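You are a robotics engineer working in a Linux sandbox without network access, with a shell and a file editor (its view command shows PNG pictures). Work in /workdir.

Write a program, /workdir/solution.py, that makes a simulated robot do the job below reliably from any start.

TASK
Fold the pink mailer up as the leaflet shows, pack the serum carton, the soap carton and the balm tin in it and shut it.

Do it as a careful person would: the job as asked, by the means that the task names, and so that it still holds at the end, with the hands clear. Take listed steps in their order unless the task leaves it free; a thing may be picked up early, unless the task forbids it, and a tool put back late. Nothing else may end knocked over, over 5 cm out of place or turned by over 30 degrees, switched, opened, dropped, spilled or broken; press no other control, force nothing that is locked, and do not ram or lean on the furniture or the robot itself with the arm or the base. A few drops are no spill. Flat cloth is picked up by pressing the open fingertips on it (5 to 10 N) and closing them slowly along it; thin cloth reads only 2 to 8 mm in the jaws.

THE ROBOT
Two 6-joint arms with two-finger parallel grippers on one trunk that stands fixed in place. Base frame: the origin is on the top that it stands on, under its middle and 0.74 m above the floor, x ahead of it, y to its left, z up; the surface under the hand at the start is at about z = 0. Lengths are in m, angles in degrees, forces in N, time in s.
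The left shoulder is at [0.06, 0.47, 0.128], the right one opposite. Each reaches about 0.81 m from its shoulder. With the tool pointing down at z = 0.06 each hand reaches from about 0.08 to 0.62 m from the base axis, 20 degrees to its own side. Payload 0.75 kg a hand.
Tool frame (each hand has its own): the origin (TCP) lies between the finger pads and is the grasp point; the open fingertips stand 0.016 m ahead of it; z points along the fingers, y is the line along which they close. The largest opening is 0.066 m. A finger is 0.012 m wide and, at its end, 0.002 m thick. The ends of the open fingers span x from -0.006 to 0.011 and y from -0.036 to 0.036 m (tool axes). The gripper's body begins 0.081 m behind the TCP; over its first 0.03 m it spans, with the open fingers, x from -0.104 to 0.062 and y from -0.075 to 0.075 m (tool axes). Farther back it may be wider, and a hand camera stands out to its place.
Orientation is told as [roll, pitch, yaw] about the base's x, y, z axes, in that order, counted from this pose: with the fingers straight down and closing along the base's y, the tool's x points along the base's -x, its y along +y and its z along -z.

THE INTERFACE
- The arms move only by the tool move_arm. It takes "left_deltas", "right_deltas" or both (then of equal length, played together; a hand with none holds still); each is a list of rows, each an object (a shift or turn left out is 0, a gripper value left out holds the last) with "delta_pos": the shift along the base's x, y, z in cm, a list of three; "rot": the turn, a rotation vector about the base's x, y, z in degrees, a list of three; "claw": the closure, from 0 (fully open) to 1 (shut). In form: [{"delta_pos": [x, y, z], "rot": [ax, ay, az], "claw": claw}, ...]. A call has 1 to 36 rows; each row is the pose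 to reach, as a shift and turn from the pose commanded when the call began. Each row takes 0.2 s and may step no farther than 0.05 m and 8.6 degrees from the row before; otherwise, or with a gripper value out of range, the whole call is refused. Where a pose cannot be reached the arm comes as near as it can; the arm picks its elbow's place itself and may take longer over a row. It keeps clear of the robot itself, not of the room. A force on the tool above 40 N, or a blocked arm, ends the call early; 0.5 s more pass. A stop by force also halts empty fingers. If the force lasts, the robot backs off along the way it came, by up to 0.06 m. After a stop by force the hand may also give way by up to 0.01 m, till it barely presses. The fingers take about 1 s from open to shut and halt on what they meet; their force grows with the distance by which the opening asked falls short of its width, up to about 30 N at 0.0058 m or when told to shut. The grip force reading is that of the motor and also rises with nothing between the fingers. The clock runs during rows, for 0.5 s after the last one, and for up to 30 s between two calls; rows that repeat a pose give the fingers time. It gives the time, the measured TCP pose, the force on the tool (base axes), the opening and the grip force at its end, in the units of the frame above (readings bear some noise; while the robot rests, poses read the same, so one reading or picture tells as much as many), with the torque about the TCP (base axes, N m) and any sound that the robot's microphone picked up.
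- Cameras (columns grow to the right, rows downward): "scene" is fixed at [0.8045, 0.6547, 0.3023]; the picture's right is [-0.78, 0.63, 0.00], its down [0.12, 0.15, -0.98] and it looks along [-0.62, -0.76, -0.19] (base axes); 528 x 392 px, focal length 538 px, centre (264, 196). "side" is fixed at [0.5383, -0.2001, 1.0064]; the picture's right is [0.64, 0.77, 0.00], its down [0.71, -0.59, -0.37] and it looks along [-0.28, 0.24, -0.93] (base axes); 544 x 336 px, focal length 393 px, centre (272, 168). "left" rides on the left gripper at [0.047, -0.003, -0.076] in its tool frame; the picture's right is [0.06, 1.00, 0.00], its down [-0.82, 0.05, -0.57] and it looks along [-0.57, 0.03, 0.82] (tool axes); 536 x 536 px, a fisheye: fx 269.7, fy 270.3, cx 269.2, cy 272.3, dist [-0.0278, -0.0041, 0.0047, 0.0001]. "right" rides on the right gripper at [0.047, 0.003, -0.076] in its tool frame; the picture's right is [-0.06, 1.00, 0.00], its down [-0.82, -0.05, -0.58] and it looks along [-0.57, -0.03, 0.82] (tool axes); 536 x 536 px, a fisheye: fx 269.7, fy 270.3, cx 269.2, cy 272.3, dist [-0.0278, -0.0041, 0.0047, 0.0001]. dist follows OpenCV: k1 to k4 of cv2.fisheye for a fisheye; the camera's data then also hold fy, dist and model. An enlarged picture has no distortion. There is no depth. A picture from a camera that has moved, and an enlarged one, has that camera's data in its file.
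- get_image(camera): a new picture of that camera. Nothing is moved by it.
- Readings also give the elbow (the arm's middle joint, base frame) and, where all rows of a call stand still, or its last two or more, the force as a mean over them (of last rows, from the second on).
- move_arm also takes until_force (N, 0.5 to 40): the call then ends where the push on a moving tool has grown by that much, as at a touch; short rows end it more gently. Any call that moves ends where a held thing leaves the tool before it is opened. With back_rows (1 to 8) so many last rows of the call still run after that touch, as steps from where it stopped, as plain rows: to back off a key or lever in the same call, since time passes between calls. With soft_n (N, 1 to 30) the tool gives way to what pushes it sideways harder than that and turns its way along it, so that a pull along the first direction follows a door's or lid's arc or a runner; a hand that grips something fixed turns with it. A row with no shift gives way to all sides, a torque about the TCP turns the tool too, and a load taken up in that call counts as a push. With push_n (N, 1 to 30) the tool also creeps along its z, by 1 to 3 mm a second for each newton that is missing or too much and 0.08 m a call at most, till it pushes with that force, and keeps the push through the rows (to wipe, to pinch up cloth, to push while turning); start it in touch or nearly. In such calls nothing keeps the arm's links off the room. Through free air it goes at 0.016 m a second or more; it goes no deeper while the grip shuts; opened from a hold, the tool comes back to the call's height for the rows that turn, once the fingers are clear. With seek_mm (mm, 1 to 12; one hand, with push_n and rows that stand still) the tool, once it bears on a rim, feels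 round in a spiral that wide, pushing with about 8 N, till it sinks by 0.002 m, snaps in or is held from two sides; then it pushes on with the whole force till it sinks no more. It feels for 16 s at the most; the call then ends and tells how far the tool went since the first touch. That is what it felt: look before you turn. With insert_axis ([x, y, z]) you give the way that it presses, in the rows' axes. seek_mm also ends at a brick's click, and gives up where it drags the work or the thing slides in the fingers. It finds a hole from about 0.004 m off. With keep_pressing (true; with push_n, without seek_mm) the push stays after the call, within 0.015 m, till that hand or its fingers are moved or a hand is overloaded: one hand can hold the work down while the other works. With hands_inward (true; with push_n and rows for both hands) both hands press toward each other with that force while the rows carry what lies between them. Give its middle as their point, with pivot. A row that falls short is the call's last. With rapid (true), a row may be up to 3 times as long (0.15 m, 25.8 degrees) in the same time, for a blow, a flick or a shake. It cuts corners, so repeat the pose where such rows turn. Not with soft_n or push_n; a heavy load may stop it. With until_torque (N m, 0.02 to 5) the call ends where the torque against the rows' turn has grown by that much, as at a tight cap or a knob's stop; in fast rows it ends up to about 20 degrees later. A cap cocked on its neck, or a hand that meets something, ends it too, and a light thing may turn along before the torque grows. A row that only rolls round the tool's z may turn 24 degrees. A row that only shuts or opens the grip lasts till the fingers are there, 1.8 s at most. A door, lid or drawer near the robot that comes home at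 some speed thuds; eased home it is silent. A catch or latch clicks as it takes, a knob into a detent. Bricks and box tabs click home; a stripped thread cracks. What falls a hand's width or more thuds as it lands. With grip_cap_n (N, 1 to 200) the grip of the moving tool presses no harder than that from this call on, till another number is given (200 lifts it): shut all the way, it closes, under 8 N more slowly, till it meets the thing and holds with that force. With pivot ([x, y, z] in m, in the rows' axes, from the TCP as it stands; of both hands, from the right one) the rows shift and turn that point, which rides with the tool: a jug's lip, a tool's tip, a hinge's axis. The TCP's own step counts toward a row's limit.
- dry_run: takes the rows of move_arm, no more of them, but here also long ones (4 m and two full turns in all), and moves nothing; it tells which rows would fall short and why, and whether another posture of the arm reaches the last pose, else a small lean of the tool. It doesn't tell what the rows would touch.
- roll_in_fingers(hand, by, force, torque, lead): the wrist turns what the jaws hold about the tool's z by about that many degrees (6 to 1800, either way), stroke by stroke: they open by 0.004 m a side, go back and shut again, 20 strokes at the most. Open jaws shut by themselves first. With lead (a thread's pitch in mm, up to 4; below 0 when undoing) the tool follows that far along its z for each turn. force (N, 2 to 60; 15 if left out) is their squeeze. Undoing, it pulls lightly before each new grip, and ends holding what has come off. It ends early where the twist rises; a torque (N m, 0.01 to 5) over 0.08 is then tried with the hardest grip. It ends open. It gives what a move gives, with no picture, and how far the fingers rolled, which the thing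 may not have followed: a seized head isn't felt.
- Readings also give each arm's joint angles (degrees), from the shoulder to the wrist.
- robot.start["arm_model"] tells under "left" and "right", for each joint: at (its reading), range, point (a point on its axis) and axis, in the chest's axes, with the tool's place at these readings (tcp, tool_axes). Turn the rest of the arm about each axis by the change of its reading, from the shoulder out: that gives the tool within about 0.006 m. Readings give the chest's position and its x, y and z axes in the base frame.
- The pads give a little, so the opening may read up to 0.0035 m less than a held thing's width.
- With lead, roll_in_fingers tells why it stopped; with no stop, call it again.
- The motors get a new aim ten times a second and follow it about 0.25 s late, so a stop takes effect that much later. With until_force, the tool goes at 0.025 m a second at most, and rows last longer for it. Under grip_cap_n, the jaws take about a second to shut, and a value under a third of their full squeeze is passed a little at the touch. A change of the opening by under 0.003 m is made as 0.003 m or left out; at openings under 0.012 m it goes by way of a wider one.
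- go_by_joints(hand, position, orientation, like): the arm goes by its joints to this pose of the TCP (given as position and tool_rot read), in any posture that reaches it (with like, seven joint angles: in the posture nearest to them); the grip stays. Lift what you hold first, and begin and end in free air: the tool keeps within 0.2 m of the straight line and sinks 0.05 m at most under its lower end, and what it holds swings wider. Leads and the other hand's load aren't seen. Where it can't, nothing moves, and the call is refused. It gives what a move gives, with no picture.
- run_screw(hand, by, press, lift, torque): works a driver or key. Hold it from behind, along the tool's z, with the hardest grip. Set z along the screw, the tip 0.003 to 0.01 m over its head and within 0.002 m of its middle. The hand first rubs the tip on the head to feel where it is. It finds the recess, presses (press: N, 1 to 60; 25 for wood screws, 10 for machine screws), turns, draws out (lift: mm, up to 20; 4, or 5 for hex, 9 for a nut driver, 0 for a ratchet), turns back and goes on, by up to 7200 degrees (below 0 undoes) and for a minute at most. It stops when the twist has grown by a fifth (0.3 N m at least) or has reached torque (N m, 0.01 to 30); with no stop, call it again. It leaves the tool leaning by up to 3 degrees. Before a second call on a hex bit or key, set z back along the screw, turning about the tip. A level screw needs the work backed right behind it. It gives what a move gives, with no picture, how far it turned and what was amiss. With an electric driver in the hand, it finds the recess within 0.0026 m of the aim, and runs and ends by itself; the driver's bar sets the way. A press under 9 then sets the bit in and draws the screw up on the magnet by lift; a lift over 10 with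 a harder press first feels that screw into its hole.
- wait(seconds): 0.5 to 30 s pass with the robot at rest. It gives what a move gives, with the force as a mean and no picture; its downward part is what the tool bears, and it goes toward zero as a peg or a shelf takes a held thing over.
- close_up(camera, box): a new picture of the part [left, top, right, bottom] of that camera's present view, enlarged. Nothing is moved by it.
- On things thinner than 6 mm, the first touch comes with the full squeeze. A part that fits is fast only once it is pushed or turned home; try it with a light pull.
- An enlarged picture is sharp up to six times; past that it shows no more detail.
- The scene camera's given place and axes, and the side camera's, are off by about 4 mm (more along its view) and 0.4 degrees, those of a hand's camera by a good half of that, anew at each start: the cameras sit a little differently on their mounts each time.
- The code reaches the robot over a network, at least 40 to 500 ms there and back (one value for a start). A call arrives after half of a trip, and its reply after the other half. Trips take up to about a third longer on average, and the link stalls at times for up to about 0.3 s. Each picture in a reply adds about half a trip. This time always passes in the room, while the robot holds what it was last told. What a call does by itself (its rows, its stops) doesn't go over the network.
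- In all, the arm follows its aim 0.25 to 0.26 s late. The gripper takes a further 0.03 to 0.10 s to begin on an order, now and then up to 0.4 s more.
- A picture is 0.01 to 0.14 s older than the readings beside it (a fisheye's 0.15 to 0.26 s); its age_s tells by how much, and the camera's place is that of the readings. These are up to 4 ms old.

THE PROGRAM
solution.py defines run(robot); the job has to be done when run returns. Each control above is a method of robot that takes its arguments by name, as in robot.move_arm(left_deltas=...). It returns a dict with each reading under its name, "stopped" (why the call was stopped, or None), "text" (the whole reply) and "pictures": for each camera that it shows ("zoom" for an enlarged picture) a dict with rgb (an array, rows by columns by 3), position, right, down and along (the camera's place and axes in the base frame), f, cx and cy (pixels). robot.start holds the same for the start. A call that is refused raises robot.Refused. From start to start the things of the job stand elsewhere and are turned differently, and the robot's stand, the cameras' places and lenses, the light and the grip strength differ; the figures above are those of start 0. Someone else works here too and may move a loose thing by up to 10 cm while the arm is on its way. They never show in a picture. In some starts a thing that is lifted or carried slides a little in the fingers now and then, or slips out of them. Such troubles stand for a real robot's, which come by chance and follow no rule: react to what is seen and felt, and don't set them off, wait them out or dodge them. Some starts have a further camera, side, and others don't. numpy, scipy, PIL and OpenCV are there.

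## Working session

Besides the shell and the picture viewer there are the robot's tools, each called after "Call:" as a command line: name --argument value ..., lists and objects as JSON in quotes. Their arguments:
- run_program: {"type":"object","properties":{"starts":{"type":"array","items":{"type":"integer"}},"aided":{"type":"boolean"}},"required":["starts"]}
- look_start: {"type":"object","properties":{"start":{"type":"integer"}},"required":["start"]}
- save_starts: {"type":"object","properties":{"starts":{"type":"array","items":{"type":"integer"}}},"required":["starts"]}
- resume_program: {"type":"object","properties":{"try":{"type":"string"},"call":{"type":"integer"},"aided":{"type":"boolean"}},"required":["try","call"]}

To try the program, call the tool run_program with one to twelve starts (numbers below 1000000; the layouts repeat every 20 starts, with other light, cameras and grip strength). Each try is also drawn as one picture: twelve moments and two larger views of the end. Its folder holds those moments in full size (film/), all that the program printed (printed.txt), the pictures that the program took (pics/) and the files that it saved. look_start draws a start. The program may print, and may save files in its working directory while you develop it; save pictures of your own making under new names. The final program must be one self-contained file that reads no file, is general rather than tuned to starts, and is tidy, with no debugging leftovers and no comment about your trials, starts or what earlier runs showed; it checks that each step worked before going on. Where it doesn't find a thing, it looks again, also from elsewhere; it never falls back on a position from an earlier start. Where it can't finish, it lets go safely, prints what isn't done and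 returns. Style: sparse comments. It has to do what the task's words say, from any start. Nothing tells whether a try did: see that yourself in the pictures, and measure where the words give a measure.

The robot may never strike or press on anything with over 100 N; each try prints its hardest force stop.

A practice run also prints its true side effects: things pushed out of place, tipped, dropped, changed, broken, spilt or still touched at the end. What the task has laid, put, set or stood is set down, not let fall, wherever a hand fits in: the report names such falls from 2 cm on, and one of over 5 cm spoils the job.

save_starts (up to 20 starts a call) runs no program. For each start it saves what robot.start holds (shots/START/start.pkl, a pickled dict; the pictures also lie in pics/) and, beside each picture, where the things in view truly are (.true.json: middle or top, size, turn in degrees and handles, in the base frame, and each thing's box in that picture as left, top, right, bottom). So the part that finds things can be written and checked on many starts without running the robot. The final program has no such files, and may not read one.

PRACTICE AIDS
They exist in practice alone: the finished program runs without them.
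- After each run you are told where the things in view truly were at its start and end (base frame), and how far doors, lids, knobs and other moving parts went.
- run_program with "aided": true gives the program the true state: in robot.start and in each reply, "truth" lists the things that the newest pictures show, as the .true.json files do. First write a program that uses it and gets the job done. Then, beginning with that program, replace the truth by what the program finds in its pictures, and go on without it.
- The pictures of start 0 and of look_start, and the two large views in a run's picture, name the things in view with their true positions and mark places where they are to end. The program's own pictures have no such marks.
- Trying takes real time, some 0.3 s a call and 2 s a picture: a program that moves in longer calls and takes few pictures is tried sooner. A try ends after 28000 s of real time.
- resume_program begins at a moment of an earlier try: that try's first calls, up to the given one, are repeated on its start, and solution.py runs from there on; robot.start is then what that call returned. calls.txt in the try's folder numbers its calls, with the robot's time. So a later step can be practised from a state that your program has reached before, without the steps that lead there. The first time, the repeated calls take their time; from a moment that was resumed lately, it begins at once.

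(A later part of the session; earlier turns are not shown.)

```bash
cd /workdir && cat dev/job.py; cat dev/devx.py; cat mk mkfinal
```

```text
# ---------------------------------------------------------------- handling

FOLD_PLACE, PACK_PLACE = vec(279, -128, 4), vec(236, -14, 0)
BOX = {'front': 90, 'back': 90, **{(name, s): 90 for name in ('front ear', 'back ear', 'outer', 'top', 'inner') for s in (1, -1)}}


def other(h): return HANDS[h == 'left']
def along(z, x): return np.c_[x, np.cross(z, x), z]
def inward(h, lean, spin=90): return ori(-90 * SIDE[h], lean, spin * SIDE[h])


def by_lower_tip(point, axes, width=OPEN, push=np.zeros(3)):
    """The pose that brings the lower of the two fingertips to this point."""
    return Pose(point + axes[:, 1] * np.sign(axes[2, 1]) * width / 2, axes, width, push)


def on_panel(pose, panel, **angles):
    """Carries a pose on the flat blank along with a panel of the erected box."""
    return pose.within(*frames({**BOX, **angles})[panel])


class Hands:
    """Moves given in the mailer's frame."""

    def __init__(self, rig, place):
        self.rig, self.place, self.angles, self.effort = rig, place, {}, 1.

    def world(self, paths): return {h: [to.within(*placed(self.place)) for to in path] for h, path in paths.items()}

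    def local(self, pose):
        p, R = placed(self.place)
        return pose.within(-R.T @ p, R.T)

    def aim(self, h): return self.local(self.rig.arms[h].aim)
    def pose(self, h): return self.local(self.rig.pose(h))
    def go(self, step=25., turn=6., hold=0, lead=.9, **paths): self.rig.go(step, turn, hold, lead, **self.world(paths))
    def travel(self, hold=0, **paths): self.rig.travel(hold=hold, **self.world(paths))

    def rise(self, h, z):
        now = self.aim(h)
        if now.at[2] < z - 1:
            self.go(**{h: [now.moved(4 * UP), now.moved(max(z - now.at[2], 4) * UP)]})

    def against(self, h, path, share=.7, **options):
        """Takes this hand along the path while the other, which holds the mailer, bears against its push."""
        holder = self.aim(other(h))
        bearing = [holder.but(push=holder.push * UP - share * to.push * [1, 1, 0]) for to in path]
        self.go(**options, **{h: path, other(h): bearing})

    def land(self, h, to, start=70):
        """Comes down on what lies at this pose, and learns the fingertips' height from the touch."""
        self.travel(**{h: [to.moved(start * UP)]})
        self.go(step=15, **{h: [to.moved(14 * UP), to.moved(7 * UP)]})
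        self.rig.settle(h, tries=2)
        self.go(step=2.5, **{h: [to.moved(-UP), to.moved(-UP).but(push=-3 * UP)]})
        arm = self.rig.arms[h]
        arm.low = np.clip(arm.low + self.pose(h).at[2] - to.at[2], -6, 6)

    def pin(self, h, to, force, start):
        """Holds the mailer down with the fingertips."""
        self.land(h, to.moved((CARD + 5 * abs(to.axes[2, 0]) + 2 * abs(to.axes[2, 1])) * UP), start)
        arm = self.rig.arms[h]
        arm.aim, arm.way, arm.trim = self.rig.pose(h).but(width=to.width), np.zeros(6), np.zeros(6)
        self.go(**{h: [self.aim(h).but(push=-force * UP)]})

    def drag(self, hands, to):
        """Slides the mailer, which these hands hold, to another place; it arrives as they ease off."""
        grips, paths = {h: self.aim(h) for h in hands}, {}
        for h, grip in grips.items():
            way = [grip.within(*placed(self.place + t * (to - self.place))) for t in (0, .02, .3, .6, .9, 1)]
            paths[h] = [b.but(push=grip.push + share * (1 - grip.push[2]) * unit(b.at - a.at + 1e-9))
                        for a, b, share in zip(way, way[1:], (.2, .35, .35, .35, .25))]
        self.rig.go(12, 3, **paths)
        self.place = to
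        self.go(hold=1, **{h: [grip.but(push=share * grip.push) for share in (.6, .3, 0)] for h, grip in grips.items()})

    def lift(self, h, hinge, out, length, force, *angles):
        """Raises a flat panel by the friction of one fingertip on its edge, till the crease takes a set."""
        force *= self.effort
        axes, gap = ori(atan(-out[1], -out[0]), 8, -90 if out[1] < 0 else 90), 42
        def at(a, r, force=0., width=gap):
            way = out * cos(a) + UP * sin(a)
            return by_lower_tip(hinge + r * way, axes, width, -force * way)
        beside = at(0, length + 3, width=gap + 12)
        self.land(h, beside, 80)
        for angle in angles:
            last = angle == angles[-1]
            self.go(step=1.4, **{h: [beside.moved(3 * UP), beside.moved(.2 * UP)]})
            self.go(hold=2, **{h: [self.aim(h).but(width=gap)]})
            self.against(h, [self.aim(h).but(push=-f * out - UP) for f in (force / 3, force * 2 / 3, force)])
            self.against(h, [at(a, length - 3, force) for a in np.r_[2:angle + 1:4]], lead=0, hold=0 if last else 12)
            self.against(h, [at(angle, length), at(angle - 4, length + 14)], step=6)
            if not last:
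                self.go(step=8, **{h: [beside.moved(8 * out + 14 * UP), beside.moved(3 * UP)]})
                self.rig.settle(h, tries=2)

    def fold(self, h, hinge, out, length, axes, width, angle, force, wait=0):
        """Gets a fingertip under a raised panel and pushes it over."""
        def at(a, r, force=0.):
            normal = UP * cos(a) - out * sin(a)
            return by_lower_tip(hinge + r * (out * cos(a) + UP * sin(a)) + 1.5 * (UP - normal), axes, width, force * normal)
        self.travel(**{h: [at(45, length + 45)]})
        self.go(step=15, **{h: [at(8, length + 18)]})
        self.against(h, [at(a, length - 13, force * np.clip(a / 25 - 1, 0, 1)) for a in np.linspace(10, angle, 19)], step=8, hold=3)
        if wait:
            self.rig.call('wait', seconds=wait)
        self.against(h, [at(a, length - 13) for a in np.linspace(angle, 75, 8)] + [at(70, length + 20)], step=10)

    # The ears

    def sweep_front_ear(self, h):
        """Pushes the ear round its upright hinge, low down, so that the wall stays where it is."""
        s = SIDE[h]
        def at(a, force=0.):
            way, normal = vec(-sin(a), s * cos(a), 0), vec(-cos(a), -s * sin(a), 0)
            axes = ori(-s * np.interp(a, [40, 120], [135, 90]), 38, 90 * s)
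            return Pose(vec(60, 94.5 * s, 16) + 44 * way - 4 * normal, axes, 0, force * normal)
        self.travel(**{h: [at(-80).moved(70 * UP)]})
        self.go(step=12, **{h: [at(a, 2 * (a > -30)) for a in np.r_[-80:131:10]]})
        self.go(step=15, **{h: [at(a) for a in (110, 85, 60, 40)] + [at(40).moved(65 * UP)]})

    def crease_front_ear(self, h):
        """Brings the ear on round with one finger and pinches it against the wall."""
        s = SIDE[h]
        axes, hinge = inward(h, 10 if s < 0 else 18, 0), vec(60, 94.5 * s, 40)
        def at(a): return Pose(hinge + 40 * vec(-sin(a), s * cos(a), 0) + [OPEN / 2, 0, 0], axes)
        self.travel(**{h: [at(25).moved(45 * UP)]})
        self.go(step=12, **{h: [at(a) for a in np.r_[25:131:15]]})
        self.go(step=5, hold=8, **{h: [Pose(hinge + [-2, -35 * s, 0], axes, 0)]})
        self.go(step=5, **{h: [at(135)]})
        self.go(step=12, **{h: [at(a) for a in (115, 95, 75)]})

    def on_back_ear(self, angle, width=0, press=0):
        up, out = vec(-cos(angle), 0, sin(angle)), vec(sin(angle), 0, cos(angle))
        axes = ori(180, np.interp(angle, [0, 20, 70, 93], [-64, -38, 6, 27]), 180)
        return Pose(vec(-59, -94.5, 1.5) + 9 * up + 44 * out, axes, width, -press * UP)

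    def raise_back_wall(self, angle):
        """Swings the wall up by its ear, gripped so near the hinge that pressing down holds the mailer in place."""
        grip = self.on_back_ear(angle, 24)
        self.travel(right=[grip.moved(80 * UP), grip.moved(45 * UP)])
        self.go(step=12, right=[grip])
        self.rig.settle('right')
        self.go(hold=4, right=[grip.but(width=0)])
        self.go(step=4, turn=4, hold=2,
                right=[self.on_back_ear(a, 0, np.interp(a, [70, 93], [12, 14])) for a in np.linspace(angle, 93, 16)])
        # The ears now stand on the floor and the wall leans in, where it would jam the side wall.
        height = self.pose('right').at[2] + 3.3
        for _ in range(6):
            short = height - self.pose('right').at[2]
            if short > .6:
                self.go(hold=1, right=[self.aim('right').moved(.8 * short * UP).but(push=self.aim('right').push)])

    def leave_back_ear(self):
        self.go(hold=2, right=[self.aim('right').but(push=0 * UP), self.aim('right').but(width=22, push=0 * UP)])
        self.go(right=[self.aim('right').moved(vec(15, 0, 75))])

    # The side walls

    def on_side(self, h, finger, outer, top, inner, r, lean, width, force):
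        """The inward (finger = 1) or outward (-1) fingertip on the inner wall, r from its crease."""
        s = SIDE[h]
        def way(a): return vec(0, s * cos(a), sin(a))
        total = outer + top + inner
        tip = vec(8, 98 * s, 1.5) + 61.5 * way(outer) + 6 * way(outer + top) + r * way(total) + 1.5 * way(total - 90)
        return Pose(tip - finger * way(180 - lean) * width / 2, inward(h, lean), width, force * way(total + 90))

    def along_side(self, h, finger, *stages, hold=0):
        stages, path = vec(*stages), []
        for a, b in zip(stages, stages[1:]):
            n = int(max(abs(b - a)[:3].max() / 7, abs(b - a)[3] / 8, abs(b - a)[6] / 4, 1))
            path += [self.on_side(h, finger, *(a + t * (b - a))) for t in np.linspace(0, 1, n + 1)[1:]]
        self.against(h, path, .8, step=12, hold=hold)

    def raise_side(self, h):
        """Gets a finger under the lifted inner wall and pushes it up until the outer wall stands."""
        start = 0, 0, 9, 66, 35, 40, 0
        self.travel(**{h: [self.on_side(h, -1, *start).moved(60 * UP)]})
        self.go(step=15, **{h: [self.on_side(h, -1, *start)]})
        self.along_side(h, -1, start, (0, 0, 11, 42, 35, 40, 0), (0, 10, 25, 42, 35, 40, 2.5), (90, 10, 25, 42, 35, 40, 2.5))
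        self.along_side(h, -1, (90, 10, 25, 42, 35, 40, 0), (25, 5, 20, 42, 35, OPEN, 0))

    def crease_top(self, h):
        """Pushes so near the wall's two creases that the outer one has to give."""
        def at(outer, top, inner, force, lean=35): return outer, top, inner, 7.5, lean, OPEN, force
        self.go(step=10, **{h: [self.on_side(h, -1, *at(25, 5, 20, 0))]})
        self.rig.settle(h, tries=2)
        self.along_side(h, -1, at(25, 5, 20, 0), at(90, 5, 20, 3))
        self.along_side(h, -1, at(90, 5, 20, 3), at(90, 10, 25, 13), at(90, 50, 25, 14))
        self.along_side(h, -1, at(90, 50, 25, 14), at(90, 100, 25, 16, 20), hold=12)
        self.along_side(h, -1, at(90, 100, 25, 16, 20), at(88, 60, 20, 2), at(32, 48, 15, 0))
        self.go(**{h: [self.aim(h).moved(vec(0, 25 * SIDE[h], 45)), self.aim(h).moved(vec(0, 60 * SIDE[h], 70))]})

    def astride(self, h, width, z, down=0., v=95):
        return Pose(vec(8, SIDE[h] * v, z), inward(h, 0), width, -down * UP)

    def roll_side(self, h):
        """One finger stands the outer wall up, the other rolls the inner wall down over the ears."""
        s = SIDE[h]
        def at(a, r=48, lean=48, width=50, force=3.):
            normal = vec(0, -s * sin(a), cos(a))
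            tip = vec(8, s * (98 + r * cos(a)), 1.5 + r * sin(a)) - 1.5 * normal
            return by_lower_tip(tip, inward(h, lean), width, force * normal)
        def squeezing(width, z, down): return self.astride(h, width, z, down, 99.5 - max(width, 9) / 2)
        near = at(42, force=0).moved(vec(0, 55 * s, 0))
        self.travel(**{h: [near.moved(90 * UP), near]})
        self.go(step=10, **{h: [at(42, force=1)]})
        self.go(step=8, **{h: [at(a) for a in range(48, 91, 6)]})
        self.go(step=6, **{h: [at(90, 38, 35, 58, 2)]})
        self.along_side(h, 1, (90, 72, 20, 40, 35, 58, 3), (90, 92, 25, 40, 14, 48, 4), (90, 95, 40, 40, 0, 38, 4))
        self.go(step=4, hold=2, **{h: [squeezing(38, 15, 3)]})
        self.go(hold=3, **{h: [squeezing(w, 13, 5) for w in (34, 30, 26, 22, 18, 14, 10, 5, 0)]})

    def leave_side(self, h):
        """Bears down while the pinch eases, so that the slipping fingers draw the tabs into their slots."""
        self.go(**{h: [self.astride(h, 0, 13, down) for down in (10, 15)]})
        for force in (15, 10, 6):
            self.rig.limit_grip(h, force)
        self.go(hold=1, **{h: [self.astride(h, 16, 13, 8), self.astride(h, 24, 13)]})
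        self.rig.limit_grip(h)
        self.go(**{h: [self.astride(h, 24, 85)]})

    def seat_side(self, s):
        """Presses on the inner edge of the wall's top, which drives the tabs home."""
        def at(z, force=0.): return Pose(vec(14, 91 * s, z), Ry(12) @ inward('right', 8 * s, 180), 0, -force * UP)
        self.travel(right=[at(125), at(90)])
        self.go(step=5, right=[at(72)])
        self.rig.settle('right')
        self.go(step=3, hold=2, right=[at(65, f) for f in (0, 5, 10, 15, 20)])
        self.go(right=[at(66), at(90)])

    def take_side(self, h):
        self.travel(**{h: [self.astride(h, 26, 85)]})
        self.go(step=12, **{h: [self.astride(h, 26, 30)]})
        self.rig.settle(h)
        self.go(hold=4, **{h: [self.astride(h, 0, 30)]})
        self.go(**{h: [self.astride(h, 0, 30, 6)]})

    def let_side_go(self, h):
        self.go(hold=3, **{h: [self.aim(h).but(push=0 * UP), self.aim(h).but(width=24, push=0 * UP)]})
        self.rise(h, 90)

    def clear_wall(self, u):
        """Sinks the fingers astride the left wall and spreads them, which pushes away what lies against it."""
        def at(width, z): return self.astride('left', width, z).moved(vec(np.clip(u - 8, 0, 18), 0, 0))
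        self.rise('left', 100)
        self.travel(left=[at(26, 110), at(26, 75)])
        self.rig.settle('left')
        self.go(step=5, hold=3, left=[at(26, 55), at(11, 50), at(11, 14), at(54, 14)])
        self.go(step=15, left=[at(44, 100)])

    # The lid

    def on_tuck(self, h, angle, width=0, down=0., back=0.):
        s = SIDE[h]
        axes = along(vec(cos(35), -s * sin(35), 0), vec(sin(35), s * cos(35), 0))
        return on_panel(Pose(vec(-250, 10 * s, 1.5) - back * axes[:, 2], axes, width), 'tuck', tuck=angle).but(push=-down * UP)

    def take_tuck(self, h, angle):
        self.travel(**{h: [self.on_tuck(h, angle, 40, back=130), self.on_tuck(h, angle, 40, back=70)]})
        self.go(step=15, **{h: [self.on_tuck(h, angle, 40)]})
        self.rig.settle(h)
        self.go(hold=5, **{h: [self.on_tuck(h, angle)]})

    def crease_tuck(self, h):
        self.go(hold=2, **{h: [self.on_tuck(h, a, 0, 8) for a in range(0, 106, 5)]})
        self.go(**{h: [self.on_tuck(h, a, 0, 8) for a in range(100, 54, -5)]})

    def leave_tuck(self, h, angle):
        self.go(hold=2, **{h: [self.on_tuck(h, angle), self.on_tuck(h, angle, 24)]})
        self.go(**{h: [self.on_tuck(h, angle, 24, back=110)]})

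    def on_wing(self, h, angle, force=0.):
        s, width = SIDE[h], 12 + 40 * max(sin(angle), 0)
        at = vec(40 * sin(angle) - 59.5 - width / 2, s * (89 + 40 * cos(angle)), 119)
        return Pose(at, ori(-87 * s, 68), width, force * vec(max(cos(angle), 0), -s * sin(angle), 0))

    def pinch_wing(self, h):
        """Brings the wing round with one finger and pinches it against the lid."""
        start = self.on_wing(h, -45)
        self.travel(**{h: [start.moved(vec(30, 95 * SIDE[h], 50)), start.moved(vec(0, 45 * SIDE[h], 5)), start]})
        self.rig.settle(h, tries=2)
        self.against(h, [self.on_wing(h, a, np.interp(a, [-10, 15], [0, 2.5])) for a in range(-41, 156, 7)], step=8)
        self.against(h, [self.on_wing(h, 180).moved(vec(8, 0, 0)).but(width=0)], hold=5)

    def leave_wing(self, h):
        path = [self.on_wing(h, a) for a in range(165, 74, -10)]
        self.go(step=8, **{h: path + [path[-1].moved(vec(0, 60 * SIDE[h], 25))]})

    def shut_lid(self):
        """One finger bends the tuck under and the other brings the lid down, with the left hand behind the box."""
        def spot(panel, u, tuck, lid, force, off=0.):
            return on_panel(Pose(vec(u, 15, -off), DOWN, 0, force * UP), panel, tuck=tuck, lid=lid)

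        def held(tip, finger, slope, width, push):
            return Pose(tip - finger * width / 2 * vec(cos(slope), 0, -sin(slope)), Ry(slope) @ ori(90, 15), width, push)

        def bending(tuck, off=0.):
            front = spot('tuck', -263, tuck, 0, np.interp(tuck, [55, 105], [0, 5]), off)
            return held(front.at, 1, np.interp(tuck, [60, 107], [-5, -22]), np.interp(tuck, [60, 107], [46, 35]), front.push)

        def corner(lid):
            front = spot('tuck', -263, 107, lid, 5)
            rear = spot('lid', np.interp(lid, [0, 50], [-216, -203]), 107, lid, min(lid / 10, 3))
            way = front.at - rear.at
            return held(front.at, 1, atan(-way[2], way[0]), np.linalg.norm(way), front.push + rear.push)

        def pressing(lid, slope, width, force, off=0.):
            rear = spot('lid', -203, 90, lid, force, off)
            return held(rear.at, -1, slope, width, rear.push)

        def both(path, hold=0):
            self.go(step=6, hold=hold, right=path, left=[stop.but(push=vec(max(.2 * to.push[2] - to.push[0], 0), 0, 0)) for to in path])

        stop = Pose(vec(-63, 32, 45), ori(-47 - np.clip(self.place[2], -8, 8), 72), 0)
        self.travel(left=[stop.moved(vec(-30, 160, 80)), stop.moved(vec(-20, 40, 15)), stop.moved(vec(-6, 0, 0))],
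                    right=[bending(40, 25).moved(vec(0, -150, 40)), bending(40, 25), bending(40, 4)])
        self.rig.settle(*HANDS)
        both([bending(t) for t in range(44, 108, 7)])
        both([corner(a) for a in range(2, 69, 3)])
        both([pressing(68, 24, 48, 4), pressing(69, 20, OPEN, 4)], 1)
        both([pressing(a, np.interp(a, [70, 85], [18, 0]), OPEN, 5) for a in range(71, 91, 2)] + [pressing(90, 0, OPEN, 9)], 10)
        both([pressing(90, 0, OPEN, 0), pressing(90, 0, OPEN, 0, 20)])
        self.go(left=[stop.moved(vec(-20, 40, 10)), stop.moved(vec(-45, 140, 60))])


# ---- dev only
import sys, traceback, pickle, time
np.set_printoptions(suppress=True,linewidth=200,precision=1)
SHORT={'front wall':'front','back wall':'back','lid':'lid'}
for _w,_s in (('left',-1),('right',1)):
    for _a,_b in (('front ear','front ear'),('back ear','back ear'),('outer wall','outer'),('wall top','top'),('inner wall','inner'),('lid wing','wing')): SHORT[_w+' '+_a]=(_b,_s)
def truth(r): return {t['name'].replace('pink mailer ',''):t for t in r.get('truth',[])}
def tangles(r): return {SHORT.get(k,'tuck' if 'tuck' in k or 'flap' in k else k):t['now'] for k,t in truth(r).items() if 'now' in t}
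def sname(k): return k if isinstance(k,str) else ''.join(w[:2] for w in k[0].split())+'+-'[k[1]<0]
def tplace(T):
    c=np.array(T['pink mailer']['centre'])[:2]*1000; a=wrap(2*(T['pink mailer']['yaw']-90))/2
    loc={'front wall':(59,0),'back wall':(-59,0),'left outer wall':(0,-98),'right outer wall':(0,98)}
    A=np.array([(0,0)]+[loc[k] for k in loc if k in T]); B=np.array([c]+[np.array(T[k]['pivot'][:2])*1000 for k in loc if k in T])
    return least_squares(lambda x:np.r_[(A@Rz(x[2])[:2,:2].T+x[:2]-B).ravel(),(x[2]-a)*1.0],[*c,a]).x
DRY=False
class D: chunk={}; log=[]; looks=[]; marks={}; job=None; gauge=np.zeros(3); known={}; rig=None
def packed(view):
    v={k:x for k,x in view.items() if k not in('pink','light','rgb','tint')}; v['png']=cv2.imencode('.png',view['rgb'])[1]; return v
_call0=Rig.call
def _call(self,name,**args):
    reply=_call0(self,name,**args)
    D.known.update(truth(reply)); D.rig=self
    st=[(f.name,f.lineno) for f in traceback.extract_stack()[:-1] if f.filename.endswith('solution.py') and f.name not in('<lambda>','send','_chunked','go','travel','<module>','run')]
    D.log.append(dict(name=name,stack=st,args={k:(len(v) if 'deltas' in k else v) for k,v in args.items()},reply={k:v for k,v in reply.items() if k not in('pictures','arm_model')},
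        aim={h:tuple(a.aim) for h,a in self.arms.items()},pose={h:tuple(self.pose(h)) for h in HANDS},low={h:a.low for h,a in self.arms.items()},place=None if D.job is None else D.job.place.copy()))
    return reply
Rig.call=_call
def state_of(job):
    return dict(t=job.rig.reply['t'],p=job.rig.reply['right_position'],arms={h:dict(vars(a),aim=tuple(a.aim),sent=tuple(a.sent)) for h,a in job.rig.arms.items()},calls=len(D.log)+D.base,gauge=D.gauge,known=dict(D.known),
        job={k:pickle.loads(pickle.dumps(v)) for k,v in vars(job).items() if k not in('rig','shape','taken')},scene_fix=job.rig.scene_fix,heard=job.rig.heard,scene=dict(D.scene,rgb=D.scene['rgb'][...,:0]))
def restore(robot,S):
    rig=Rig(robot); rig.scene_fix=S['scene_fix']; rig.heard=S.get('heard',0); robot.start.setdefault('pictures',{})['scene']=D.scene=S['scene']
    for h,a in S['arms'].items():
        vars(rig.arms[h]).update(a)
        for k in ('aim','sent'): setattr(rig.arms[h],k,Pose(*a[k]))
    job=Job(rig,S['job']['place']); vars(job).update(S['job']); D.gauge=S['gauge']; D.known=dict(S['known']); D.base=S['calls']
    return job
_camera=Rig.camera; D.views=[]
def _cam(self,picture,name):
    v=_camera(self,picture,name)
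    if picture is not D.scene: D.views.append(v)
    return v
Rig.camera=_cam
def recorded(f,tag):
    def g(job,*a):
        D.views=[]; place,angles=job.place.copy(),dict(job.angles); out=f(job,*a)
        fresh={}
        for e in D.log[-len(D.views):]: fresh.update(truth(e['reply']))
        L=dict(tag=tag,call=len(D.log)+D.base,step=D.step,hand=a[0] if tag=='mailer' else 'left',names=a[1:] if tag=='mailer' else (a[0].name,),views=[packed(v) for v in D.views],place=place,angles=angles,truth=dict(D.known),fresh=fresh,gauge=D.gauge,
            poses={k:tuple(job.rig.pose(k)) for k in HANDS},out=out,fixed=True)
        if tag=='mailer': L.update(fit=job.shape.fit,got=(job.shape.place,job.shape.angles))
        D.looks.append(L); return out
    return g
_send=Rig.send
def _chunked(self,rows,**o):
    names=[f.name for f in traceback.extract_stack()]
    n=max([c for k,c in D.chunk.items() if k in names]+[0])
    if not n or DRY: return _send(self,rows,**o)
    for i in range(0,max(map(len,rows.values())),n): _send(self,{h:r[i:i+n] for h,r in rows.items()},**o)
Rig.send=_chunked
_travel=Hands.travel; D.drop=None; D.dropped=set()
def _dropping(self,hold=0,**paths):
    if not(D.drop and getattr(self,'holding',None)=='item' and D.step not in D.dropped and len(paths.get('left',[]))==2): return _travel(self,hold,**paths)
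    D.dropped.add(D.step); a,b=paths['left']; v=D.rng.uniform(*D.drop); t=np.clip((a.at[1]-v)/(a.at[1]-b.at[1]),0,1); self.rig.carrying=False
    print('dev drop',D.step,round(v))
    d=np.linalg.norm(b.at-a.at); t1,t2=min(t+25/d,1),min(t+75/d,1)
    _travel(self,3,left=[a,a.toward(b,t),a.toward(b,t1).but(width=OPEN),a.toward(b,t2).but(width=OPEN)]); self.holding=None
    raise Stuck('dev drop')
Hands.travel=_dropping
def dry_spot(job,item):
    return vec({'b':341,'so':268}.get(item.name[0],268 if item.name[1]=='o' else 198),225,9),Rz(float(__import__('os').environ.get('YAW',90)))
def dev_run(robot,first=None,last=None,chunk={},flat=False,drop=None,seed=0):
    D.drop=drop; D.rng=np.random.default_rng(seed+int(1e4*sum(map(abs,robot.start['left_wrist_force']+robot.start['right_position']))))
    D.chunk=chunk; D.base=0; D.step='calibrate'; D.known.update(truth(robot.start)); job=None; D.scene=robot.start.get('pictures',{}).get('scene')
    if DRY: _seat=Job.seat_side; Job.seat_side=lambda j,s:(_seat(j,s),setattr(j.rig,'heard',2))
    if DRY: Job.measure=lambda *a:True; Job.spot=dry_spot; Job.gripping=lambda *a:None; Job.slide_of=lambda *a:np.zeros(3); Job.rate_in_box=lambda *a:1
    else: Job.measure=recorded(Job.measure,'mailer'); Job.spot=recorded(Job.spot,'item'); Job.slide_of=recorded(Job.slide_of,'held'); Job.rate_in_box=recorded(Job.rate_in_box,'stowed')
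    try:
        if first and not flat: job=restore(robot,min(STATES,key=lambda S:abs(S.get('t',0)-robot.start['t'])+1000*abs(vec(*S.get('p',[0,0,0]))-robot.start['right_position']).sum()))
        elif DRY: rig=Rig(robot); [rig.jump(h,PARK[h]) for h in HANDS]; job=Job(rig,vec(*D.dry_place))
        else:
            rig=Rig(robot); job=Job(rig,calibrate(rig))
            if 'pink mailer' in D.known: D.gauge=job.place-tplace(D.known)
        D.job=job
        S=list(job.stages()); names=[s[0].__name__+('_'+getattr(s[1],'name',s[1]).split()[0] if s[1] else '') for s in S]
        if flat:
            job.place=vec(250,10,0); job.angles={('outer',1):90}; Job.measure=lambda *a:True; Job.see=lambda j,h,*a:j.rise(h,135)
        elif not first: job.see('right')
        for name,stage in list(zip(names,S))[names.index(first) if first else 0:names.index(last)+1 if last else None]:
            D.step=name; D.marks[name]=state_of(job)
            if DRY: print('\n==',name,file=sys.stderr)
            try: job.do(*stage)
            except Stuck as e:
                if not(drop and name[:4]=='pack') or DRY: raise
                print('STUCK in',name,e); job.let_go()
        print('DONE',D.step); D.marks['end']=state_of(job)
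    except Stuck as e:
        print('STUCK in',D.step,e)
        if DRY: raise
    finally:
        if not DRY: pickle.dump(dict(log=D.log,looks=D.looks,marks=D.marks,base=D.base,gauge=D.gauge),open('dev.pkl','wb'))
#!/bin/bash
# usage: mk 'dev_run args' ['run globs', step]
cd /workdir/dev; cat $(cat LIB) > ../solution.py
if [ -n "$2" ]; then python3 -c "
import base64,glob,pickle,sys
out=[]
for pat in '$2'.split():
    f=sorted(glob.glob('/workdir/runs/'+pat))[-1]; d=pickle.load(open(f+'/dev.pkl','rb')); S=d['marks']['$3']
    if 't' not in S: r=[e['reply'] for e in d['log'][:S['calls']-d['base']] if 'right_position' in e['reply']][-1]; S['t']=r['t']; S['p']=r['right_position']
    out.append(S); print(f,'resume at call',S['calls'],file=sys.stderr)
print('import base64\nSTATES=pickle.loads(base64.b64decode(%r))'%base64.b64encode(pickle.dumps(out)))" >> ../solution.py; fi
echo "def run(robot): dev_run(robot,$1)" >> ../solution.py; python3 -m py_compile ../solution.py; date
#!/usr/bin/env python3
import re,sys
parts=[open('/workdir/dev/'+f).read() for f in open('/workdir/dev/LIB').read().split() if f!='devx.py']
doc='"""Folds the mailer, packs the three items in it and shuts it. Lengths are in mm, angles in degrees, forces in N."""\n'
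text=doc+'\n\n\n'.join(p.strip('\n') for p in parts)+'\n'
text=''.join(l for l in text.splitlines(True) if not l.rstrip().endswith('# dev'))
open(sys.argv[1] if len(sys.argv)>1 else '/workdir/solution.py','w').write(re.sub(r'\n{4,}','\n\n\n',text))
```

```bash
cd /workdir && cat dev/base.py dev/rig.py dev/sim.py; cat dev/items_ev.py /tmp/d1.py
```

```text
import contextlib
import re
from typing import NamedTuple
import cv2
import numpy as np
from scipy import ndimage as ndi
from scipy.optimize import least_squares
from scipy.spatial.transform import Rotation

HANDS = ('left', 'right')
SIDE = {'left': 1, 'right': -1}
DOWN = np.diag([-1., 1., -1.])
UP = np.array([0., 0., 1.])


def vec(*a): return np.array(a, float)
def unit(v): return v / np.linalg.norm(v)
def sin(a): return np.sin(np.radians(a))
def cos(a): return np.cos(np.radians(a))
def atan(y, x): return np.degrees(np.arctan2(y, x))
def wrap(a): return (a + 180) % 360 - 180
def rv(v): return cv2.Rodrigues(np.radians(np.array(v, float)))[0]
def vr(R): return np.degrees(Rotation.from_matrix(R).as_rotvec())
def Rx(a): return np.array([[1, 0, 0], [0, cos(a), -sin(a)], [0, sin(a), cos(a)]])
def Ry(a): return np.array([[cos(a), 0, sin(a)], [0, 1, 0], [-sin(a), 0, cos(a)]])
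def Rz(a): return np.array([[cos(a), -sin(a), 0], [sin(a), cos(a), 0], [0, 0, 1]])
def rpy(a): return Rz(a[2]) @ Ry(a[1]) @ Rx(a[0]) @ DOWN


def ori(heading, lean, spin=0):
    """Fingers leaning from straight down toward heading; with no spin they close level."""
    return Rz(heading) @ Ry(-lean) @ Rz(spin) @ DOWN


class Arm:
    def __init__(self, name):
        self.name = name
        self.offset = np.zeros(6)   # true joint angles less their readings
        self.mount = np.zeros(6)    # the hand camera's shift and turn on its mount
        self.way = np.zeros(6)      # which way each joint last moved, -1 to 1
        self.trim = np.zeros(6)
        self.low = 0.               # how much lower than reckoned its fingertips are
        self.sent = self.aim = None
        self.lost = False           # after a stop, the commanded pose is known only roughly


class Rig:
    """Moves both fingertip points to true poses, making up for joint offsets, sag and friction."""

    def __init__(self, robot):
        self.robot, self.reply = robot, robot.start
        self.arms = {h: Arm(h) for h in HANDS}
        self.carrying, self.heard = False, 0
        self.scene_fix = np.zeros(6)    # how the scene camera sits on its mount
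        for h in HANDS:
            self.resync(h)

    def call(self, name, **args):
        try:
            reply = getattr(self.robot, name)(**args)
        except self.robot.Refused as refusal:
            self.give_up(str(refusal))
        if 'left_position' in reply:
            self.reply = reply
        self.heard += reply['text'].count('click')
        return reply

    def read(self, h):
        return 1000 * vec(*self.reply[h + '_position']), rpy(self.reply[h + '_tool_rot'])

    def joints(self, h): return ik(h, *self.read(h))
    def width(self, h): return 1000 * self.reply[h + '_grip_width']
    def force(self, h): return vec(*self.reply[h + '_wrist_force'])

    def pose(self, h):
        p, R = fk(h, self.joints(h) + self.arms[h].offset)
        return Pose(p + R @ TIP - self.arms[h].low * UP, R, self.width(h))

    def wanted(self, h, to): return ik(h, *to.moved(self.arms[h].low * UP).tool) - self.arms[h].offset

    def halted(self, h, width):
        """After a stop, the commanded pose is the measured one raised by most of the arm's sag."""
        q = self.joints(h)
        return Pose(*fk(h, q - .8 * droop(h, q)[0]), width)

    def resync(self, h):
        arm = self.arms[h]
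        width = arm.aim.width if arm.aim else OPEN
        arm.sent, arm.aim, arm.trim = self.halted(h, width), self.pose(h).but(width=width), np.zeros(6)

    def give_up(self, why):
        for h, arm in self.arms.items():
            self.resync(h)
            arm.lost = True
        raise Stuck(why)

    def jump(self, h, to):
        """Goes through free air by the joints, which also makes the commanded pose known."""
        arm = self.arms[h]
        at, turn = fk(h, self.wanted(h, to))
        angles = Rotation.from_matrix(turn @ DOWN).as_euler('xyz', degrees=True)
        self.call('go_by_joints', hand=h, position=(at / 1000).tolist(), orientation=angles.tolist())
        arm.sent, arm.aim = Pose(at, turn, arm.aim.width), Pose(to.at, to.axes, arm.aim.width)
        arm.trim, arm.lost = np.zeros(6), False

    def send(self, rows, **options):
        """Plays the commanded poses; goes on where card merely slipped from between the fingers."""
        while rows:
            rows = divided(rows, {h: self.arms[h].sent for h in rows}, 48, 8.4)
            deltas, done = {}, min(36, *map(len, rows.values()))
            for h, poses in rows.items():
                p0, R0 = self.arms[h].sent[:2]
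                deltas[h + '_deltas'] = [{'delta_pos': ((to.at - p0) / 10).tolist(), 'rot': vr(to.axes @ R0.T).tolist(),
                                          'claw': float(np.clip(1 - to.width / OPEN, 0, 1))} for to in poses[:done]]
                self.arms[h].sent = poses[done - 1]
            reply = self.call('move_arm', **deltas, **options)
            if reply['stopped'] or re.search('measured one|out of reach', reply['text']):
                slipped = re.search(r'row (\d+) .*left the tool', reply['stopped'] or '')
                if self.carrying or not slipped:
                    self.give_up(reply['stopped'] or 'a hand fell short of its aim')
                count, done = max(map(len, rows.values())), max(min(int(slipped[1]), done) - 1, 0)
                for h, arm in self.arms.items():
                    rows.setdefault(h, [arm.sent] * count)
                    arm.sent, arm.lost = self.halted(h, rows[h][done].width), True
            rows = {h: poses[done:] for h, poses in rows.items() if poses[done:]}

    def go(self, step=25., turn=6., hold=0, lead=.9, **paths):
        """The hands pass the poses of their paths together; lead is the share of the joints' friction made up for."""
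        rows, steps = {}, divided(paths, {h: self.arms[h].aim for h in paths}, step, turn)
        for h, poses in {h: [reachable(h, to) for to in poses] for h, poses in steps.items()}.items():
            arm, last, rows[h] = self.arms[h], self.joints(h), []
            still = all(np.allclose(to.at, arm.aim.at) and np.allclose(to.axes, arm.aim.axes) for to in poses)
            for to in poses:
                q = self.wanted(h, to)
                if not still:
                    arm.way, last = np.clip(arm.way + (q - last) / .12, -1, 1), q
                rows[h].append(self.command(h, to, lead))
            rows[h] += rows[h][-1:] * hold
            arm.aim = poses[-1]
        self.send(rows)

    def command(self, h, to, lead=.9):
        arm, q = self.arms[h], self.wanted(h, to)
        sag, band = droop(h, q, to.push)
        return Pose(*fk(h, q - sag + arm.way * band * lead + arm.trim), to.width)

    def travel(self, step=35., hold=0, **paths):
        """Like go, but the hands turn the way round that their joints allow."""
        for h in paths:
            if self.arms[h].lost:
                self.jump(h, reachable(h, self.pose(h).moved(10 * UP)))
        fine, now = {h: [] for h in paths}, {h: self.arms[h].aim for h in paths}
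        for i in range(max(map(len, paths.values()))):
            to = {h: path[min(i, len(path) - 1)] for h, path in paths.items()}
            ends = {h: [ik(h, *pose.tool) for pose in (now[h], to[h])] for h in paths}
            n = max(max(np.linalg.norm(to[h].at - now[h].at) / step, abs(b - a).max() / 7) for h, (a, b) in ends.items())
            for h, (a, b) in ends.items():
                for t in np.linspace(0, 1, int(n) + 2)[1:]:
                    pose = now[h].toward(to[h], t)
                    fine[h].append(pose.but(axes=fk(h, a + t * (b - a))[1]) if abs(a - b)[[3, 5]].max() > 60 else pose)
            now = to
        for h in paths:
            self.arms[h].trim = np.zeros(6)
        self.go(step=45, turn=8, hold=hold, **fine)

    def limit_grip(self, h, force=200): self.send({h: [self.arms[h].sent] * 2}, grip_cap_n=force)
    def miss(self, h): return self.pose(h).at - self.arms[h].aim.at

    def settle(self, *hands, tolerance=.8, tries=3):
        """Works the last few millimetres off in free air."""
        for _ in range(tries):
            rows = {}
            for h in hands:
                arm = self.arms[h]
                if np.linalg.norm(self.miss(h)) > tolerance:
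                    error = self.wanted(h, arm.aim) - self.joints(h)
                    error[abs(error) < [.04, .04, .05, .15, .1, .5]] = 0
                    onward = error * arm.way > .8 * abs(error)
                    arm.trim = np.clip(arm.trim + error * np.where(onward, 1, .4), -1, 1)
                    arm.way = np.where(error != 0, np.sign(error), arm.way)
                    rows[h] = [self.command(h, arm.aim)]
            if rows:
                self.send(rows)

    def camera(self, picture, name):
        """The picture with its camera's calibrated place in mm, and how far off that may still be."""
        axes = Rotation.from_matrix(np.c_[picture['right'], picture['down'], picture['along']]).as_matrix()
        view = dict(picture, name=name, position=1000 * picture['position'], axes=axes, doubt=np.repeat([.7, .15], 3))
        if name not in HANDS:
            return dict(shifted(view, self.scene_fix), doubt=np.repeat([1, .12], 3))
        p, R = self.read(name)
        view['joints'] = self.joints(name)
        view['seat'] = R.T @ (view['position'] - p), R.T @ axes
        view['position'], view['axes'] = seated(view, self.arms[name].offset, self.arms[name].mount)
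        return view

    def look(self, name):
        return develop(self.camera(self.call('get_image', camera=name)['pictures'][name], name))

    def zoom(self, centre, half):
        """The scene camera's enlarged picture of what lies this far round a point."""
        view = self.camera(self.robot.start['pictures']['scene'], 'scene')
        size = vec(*view['rgb'].shape[1::-1])
        reach = size * np.clip(half * view['f'] / ((centre - view['position']) @ view['axes'][:, 2]) / size[1], 1 / 12, 1 / 2)
        middle = np.clip(project(view, centre), reach, size - reach)
        reply = self.call('close_up', camera='scene', box=[*map(float, middle - reach), *map(float, middle + reach)])
        return develop(self.camera(reply['pictures']['zoom'], 'scene'))


def seated(view, offset, mount):
    p, R = fk(view['name'], view['joints'] + offset)
    return p + R @ (view['seat'][0] + mount[:3]), R @ rv(mount[3:]) @ view['seat'][1]
# offline dry run of solution.py against an ideal robot: catches exceptions, reach and hand-to-hand clearance
import sys,pickle,os,io,contextlib
os.makedirs('/tmp/dry',exist_ok=True); os.chdir('/tmp/dry')
exec(compile(open('/workdir/solution.py').read(),'/workdir/solution.py','exec'))
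exec(open('/workdir/dev/handmodel.py').read())
start=pickle.load(open('/workdir/runs/023_start4/log.pkl','rb'))[0][2]; D.dry_place=eval(os.environ.get('PLACE','279,-128,4'))
if 'STATES' in globals(): STATES=STATES[:1]; STATE=STATES[0]
OVER=True; WHERE=[]
class Ideal:
    class Refused(Exception): pass
    def __init__(s):
        s.plan={}; s.done=0; s.start=start; s.n=0; s.t=0; s.rig=None; s.key=None; s.tree=None
        s.cmd={h:(1000*vec(*start[h+'_position']),rpy(start[h+'_tool_rot'])) for h in HANDS}; s.w={h:66. for h in HANDS}
        if 'STATE' in globals():
            s.cmd={h:STATE['arms'][h]['sent'][:2] for h in HANDS}; s.w={h:STATE['arms'][h]['sent'][2] for h in HANDS}; s.start=s.reply()
    def reply(s):
        r=dict(start,t=s.t,stopped=None,text='')
        for h in HANDS:
            p,R=s.cmd[h]
            if s.rig:
                q=ik(h,p,R); a=s.rig.arms[h]; sag,band=droop(h,q,a.aim.push); p,R=fk(h,q+sag-a.way*band*.9-a.trim)
            r[h+'_position']=list(p/1000); r[h+'_tool_rot']=list(Rotation.from_matrix(R@DOWN).as_euler('xyz',degrees=True)); r[h+'_grip_width']=s.w[h]/1000
        return r
    def move_arm(s,left_deltas=None,right_deltas=None,**k):
        s.n+=1; base=dict(s.cmd); worst=(99,0); near={}; low={}; items={}
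        job=JOB[0] if JOB else None; key=job and (tuple(job.angles.items()),tuple(job.place))
        if job and key!=s.key: s.key=key; X,s.names=panel_points(job.angles,job.place); s.tree=cKDTree(X) if len(X) else None
        for i in range(len(left_deltas or right_deltas)):
            for h,d in (('left',left_deltas),('right',right_deltas)):
                if d: s.cmd[h]=(base[h][0]+10*vec(*d[i]['delta_pos']),rv(d[i]['rot'])@base[h][1]); s.w[h]=66*(1-d[i]['claw'])
            s.t+=.2
            true={}
            for h in HANDS:
                q=ik(h,*s.cmd[h]); a=s.rig.arms[h]; push=(s.plan[h][s.done+i].push if h in s.plan and s.done+i<len(s.plan[h]) else a.aim.push)
                true[h]=fk(h,q+droop(h,q,push)[0]+a.offset); true[h]=(true[h][0]-a.low*UP,true[h][1])
            worst=min(worst,(clearance({h:Pose(p+R@TIP,R,s.w[h]) for h,(p,R) in true.items()}),i))
            for h,(p,R) in true.items():
                P=hand_points(h,Pose(p+R@TIP,R,s.w[h])); body=((P-p-R@TIP)@R[:,2]<-70)
                m=(P[:,1]>138)&(P[:,0]>160)&(P[:,0]<385)
                if m.any() and 'pack' not in WHERE and D.step[:6] not in('fold_t','fold_w','shut'): items[h]=min(items.get(h,99),P[m,2].min())
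                low[h]=min(low.get(h,99),P[body,2].min())
                if s.tree is not None and (left_deltas if h=='left' else right_deltas):
                    d,k=s.tree.query(P,distance_upper_bound=30); a=d.argmin()
                    if d[a]<near.get(h,(5,))[0]: near[h]=(d[a],sname(s.names[k[a]]),i,(P[a]-p-R@TIP)@R)
        s.done+=i+1
        for h,v in near.items(): print('!',s.n,'/'.join(WHERE[-3:]),h,'%.0f from %s row %d at'%v[:3],v[3].round(),file=sys.stderr)
        for h,v in low.items():
            if v<8: print('!',s.n,'/'.join(WHERE[-3:]),h,'body at z %.0f'%v,file=sys.stderr)
        for h,v in items.items():
            if v<48: print('!',s.n,'/'.join(WHERE[-3:]),h,'over the items at z %.0f'%v,file=sys.stderr)
        s.t+=.5
        if worst[0]<15: print('!',s.n,'/'.join(WHERE[-3:]),'hands clear by %.0f at row %d'%worst,file=sys.stderr)
        return s.reply()
    def go_by_joints(s,hand,position,orientation): s.n+=1; s.cmd[hand]=(1000*vec(*position),rpy(orientation)); return s.reply()
    def wait(s,seconds): s.n+=1; s.t+=seconds; return s.reply()
    def get_image(s,camera): s.n+=1; return s.reply()
    def close_up(s,camera,box): s.n+=1; r=s.reply(); r['pictures']={'zoom':r['pictures'][camera]}; return r
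_i=Rig.__init__
def _init(self,robot): _i(self,robot); robot.rig=self
Rig.__init__=_init
JOB=[]
_h=Hands.__init__
def _hinit(self,*a): _h(self,*a); JOB[:]=[self]
Hands.__init__=_hinit
_g=Rig.go
def _go(self,step=25.,turn=6.,hold=0,lead=.9,**paths):
    self.robot.plan=divided(paths,{h:self.arms[h].aim for h in paths},step,turn); self.robot.done=0
    r=_g(self,step,turn,hold,lead,**paths); self.robot.plan={}; return r
Rig.go=_go
DRY=True
_c=Rig.call
def _cc(self,name,**a):
    WHERE[:]=[f.name for f in traceback.extract_stack() if f.filename.endswith('solution.py') and f.name not in('<lambda>','send','go','<module>','run','dev_run','until','against','do','_chunked','_dropping')][0:]
    return _c(self,name,**a)
Rig.call=_cc
R=Ideal()
with contextlib.redirect_stdout(io.StringIO()): run(R)
print('\ndry ok',R.n,'calls',round(R.t),'s')
exec(open('/workdir/dev/h.py').read())
def story(pat):
    d=dev(pat); last={}; print(pat,'gauge',d['gauge'])
    for i,e in enumerate(d['log'],d['base']+1):
        r=e['reply']; T=truth(r); st='/'.join(f for f,_ in e['stack'] if f not in('dev_run','_call','do','g','look'))
        if r.get('stopped'): print('  ',i,st,'STOP',r['stopped'][:50],e['pose']['left'][0].round(),r['text'][-200:].replace('\n',' ') if 'thud' in r['text'] else '')
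        for it in ITEMS:
            if it.name in T:
                c=1000*vec(*T[it.name]['centre'])
                if it.name in last and abs(c-last[it.name]).max()>3 and c[1]>100 : print('  ',i,st,it.name[:5],last[it.name],'->',c,'yaw',T[it.name]['yaw'],'tilt',T[it.name]['tilt'],'hand',e['pose']['left'][0].round())
                last[it.name]=c
    for L in d['looks']:
        if L['tag']=='item':
            t=L['truth'][L['names'][0]]; c=1000*vec(*t['centre']); c[2]=1000*t['foot_top_z'][0]; c[:2]+=d['gauge'][:2]
            print('   ',L['names'][0][:2],'z%d'%L['poses']['left'][0][2],None if L['out'] is None else (L['out'][0]-c).round().astype(int),end='')
    print()
for p in sys.argv[1:]: story(p)
exec(open('/workdir/dev/h.py').read())
run=sys.argv[1]
for f in sorted(glob.glob(f'/workdir/runs/{run}_start*')):
    pat=os.path.basename(f); d=dev(pat)
    drops=[l.split()[2:] for l in open(f+'/printed.txt') if l.startswith('dev drop')]
    for step,v in drops:
        L=[L for L in d['looks'] if L['step']==step and L['tag']=='item']
        # first item look after the drop
        idx=[i for i,e in enumerate(d['log'],1) if any(n=='_dropping' for n,_ in e['stack'][-2:]) and i>d['marks'][step]['calls'] and e['aim']['left'][2]==66 and 'find' not in [n for n,_ in e['stack']] and 'pack' in [n for n,_ in e['stack']] and 'make_room' not in [n for n,_ in e['stack']] and 'bring_box' not in [n for n,_ in e['stack']]]
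        k=[j for j,l in enumerate(L) if l['call']>idx[0]][0]
        name=L[0]['names'][0]
        for l in L[k:]:
            if name in l['fresh']: break
        t=l['fresh'].get(name) or l['truth'][name]; p,R=placed(l['place']); c=R.T@(1000*vec(*t['centre'])+np.r_[d['gauge'][:2],0]-p)
        print(pat,step[5:].ljust(5),v.rjust(3),'at',c.round(),'yaw',t['yaw'],'tilt',t['tilt'],'looks',len(L)-k,'idx',d['looks'].index(L[k]) if False else [i for i,x in enumerate(d['looks']) if x is L[k]][0],''.join('x.'[x['out'] is None] for x in L[k:k+20]))
```

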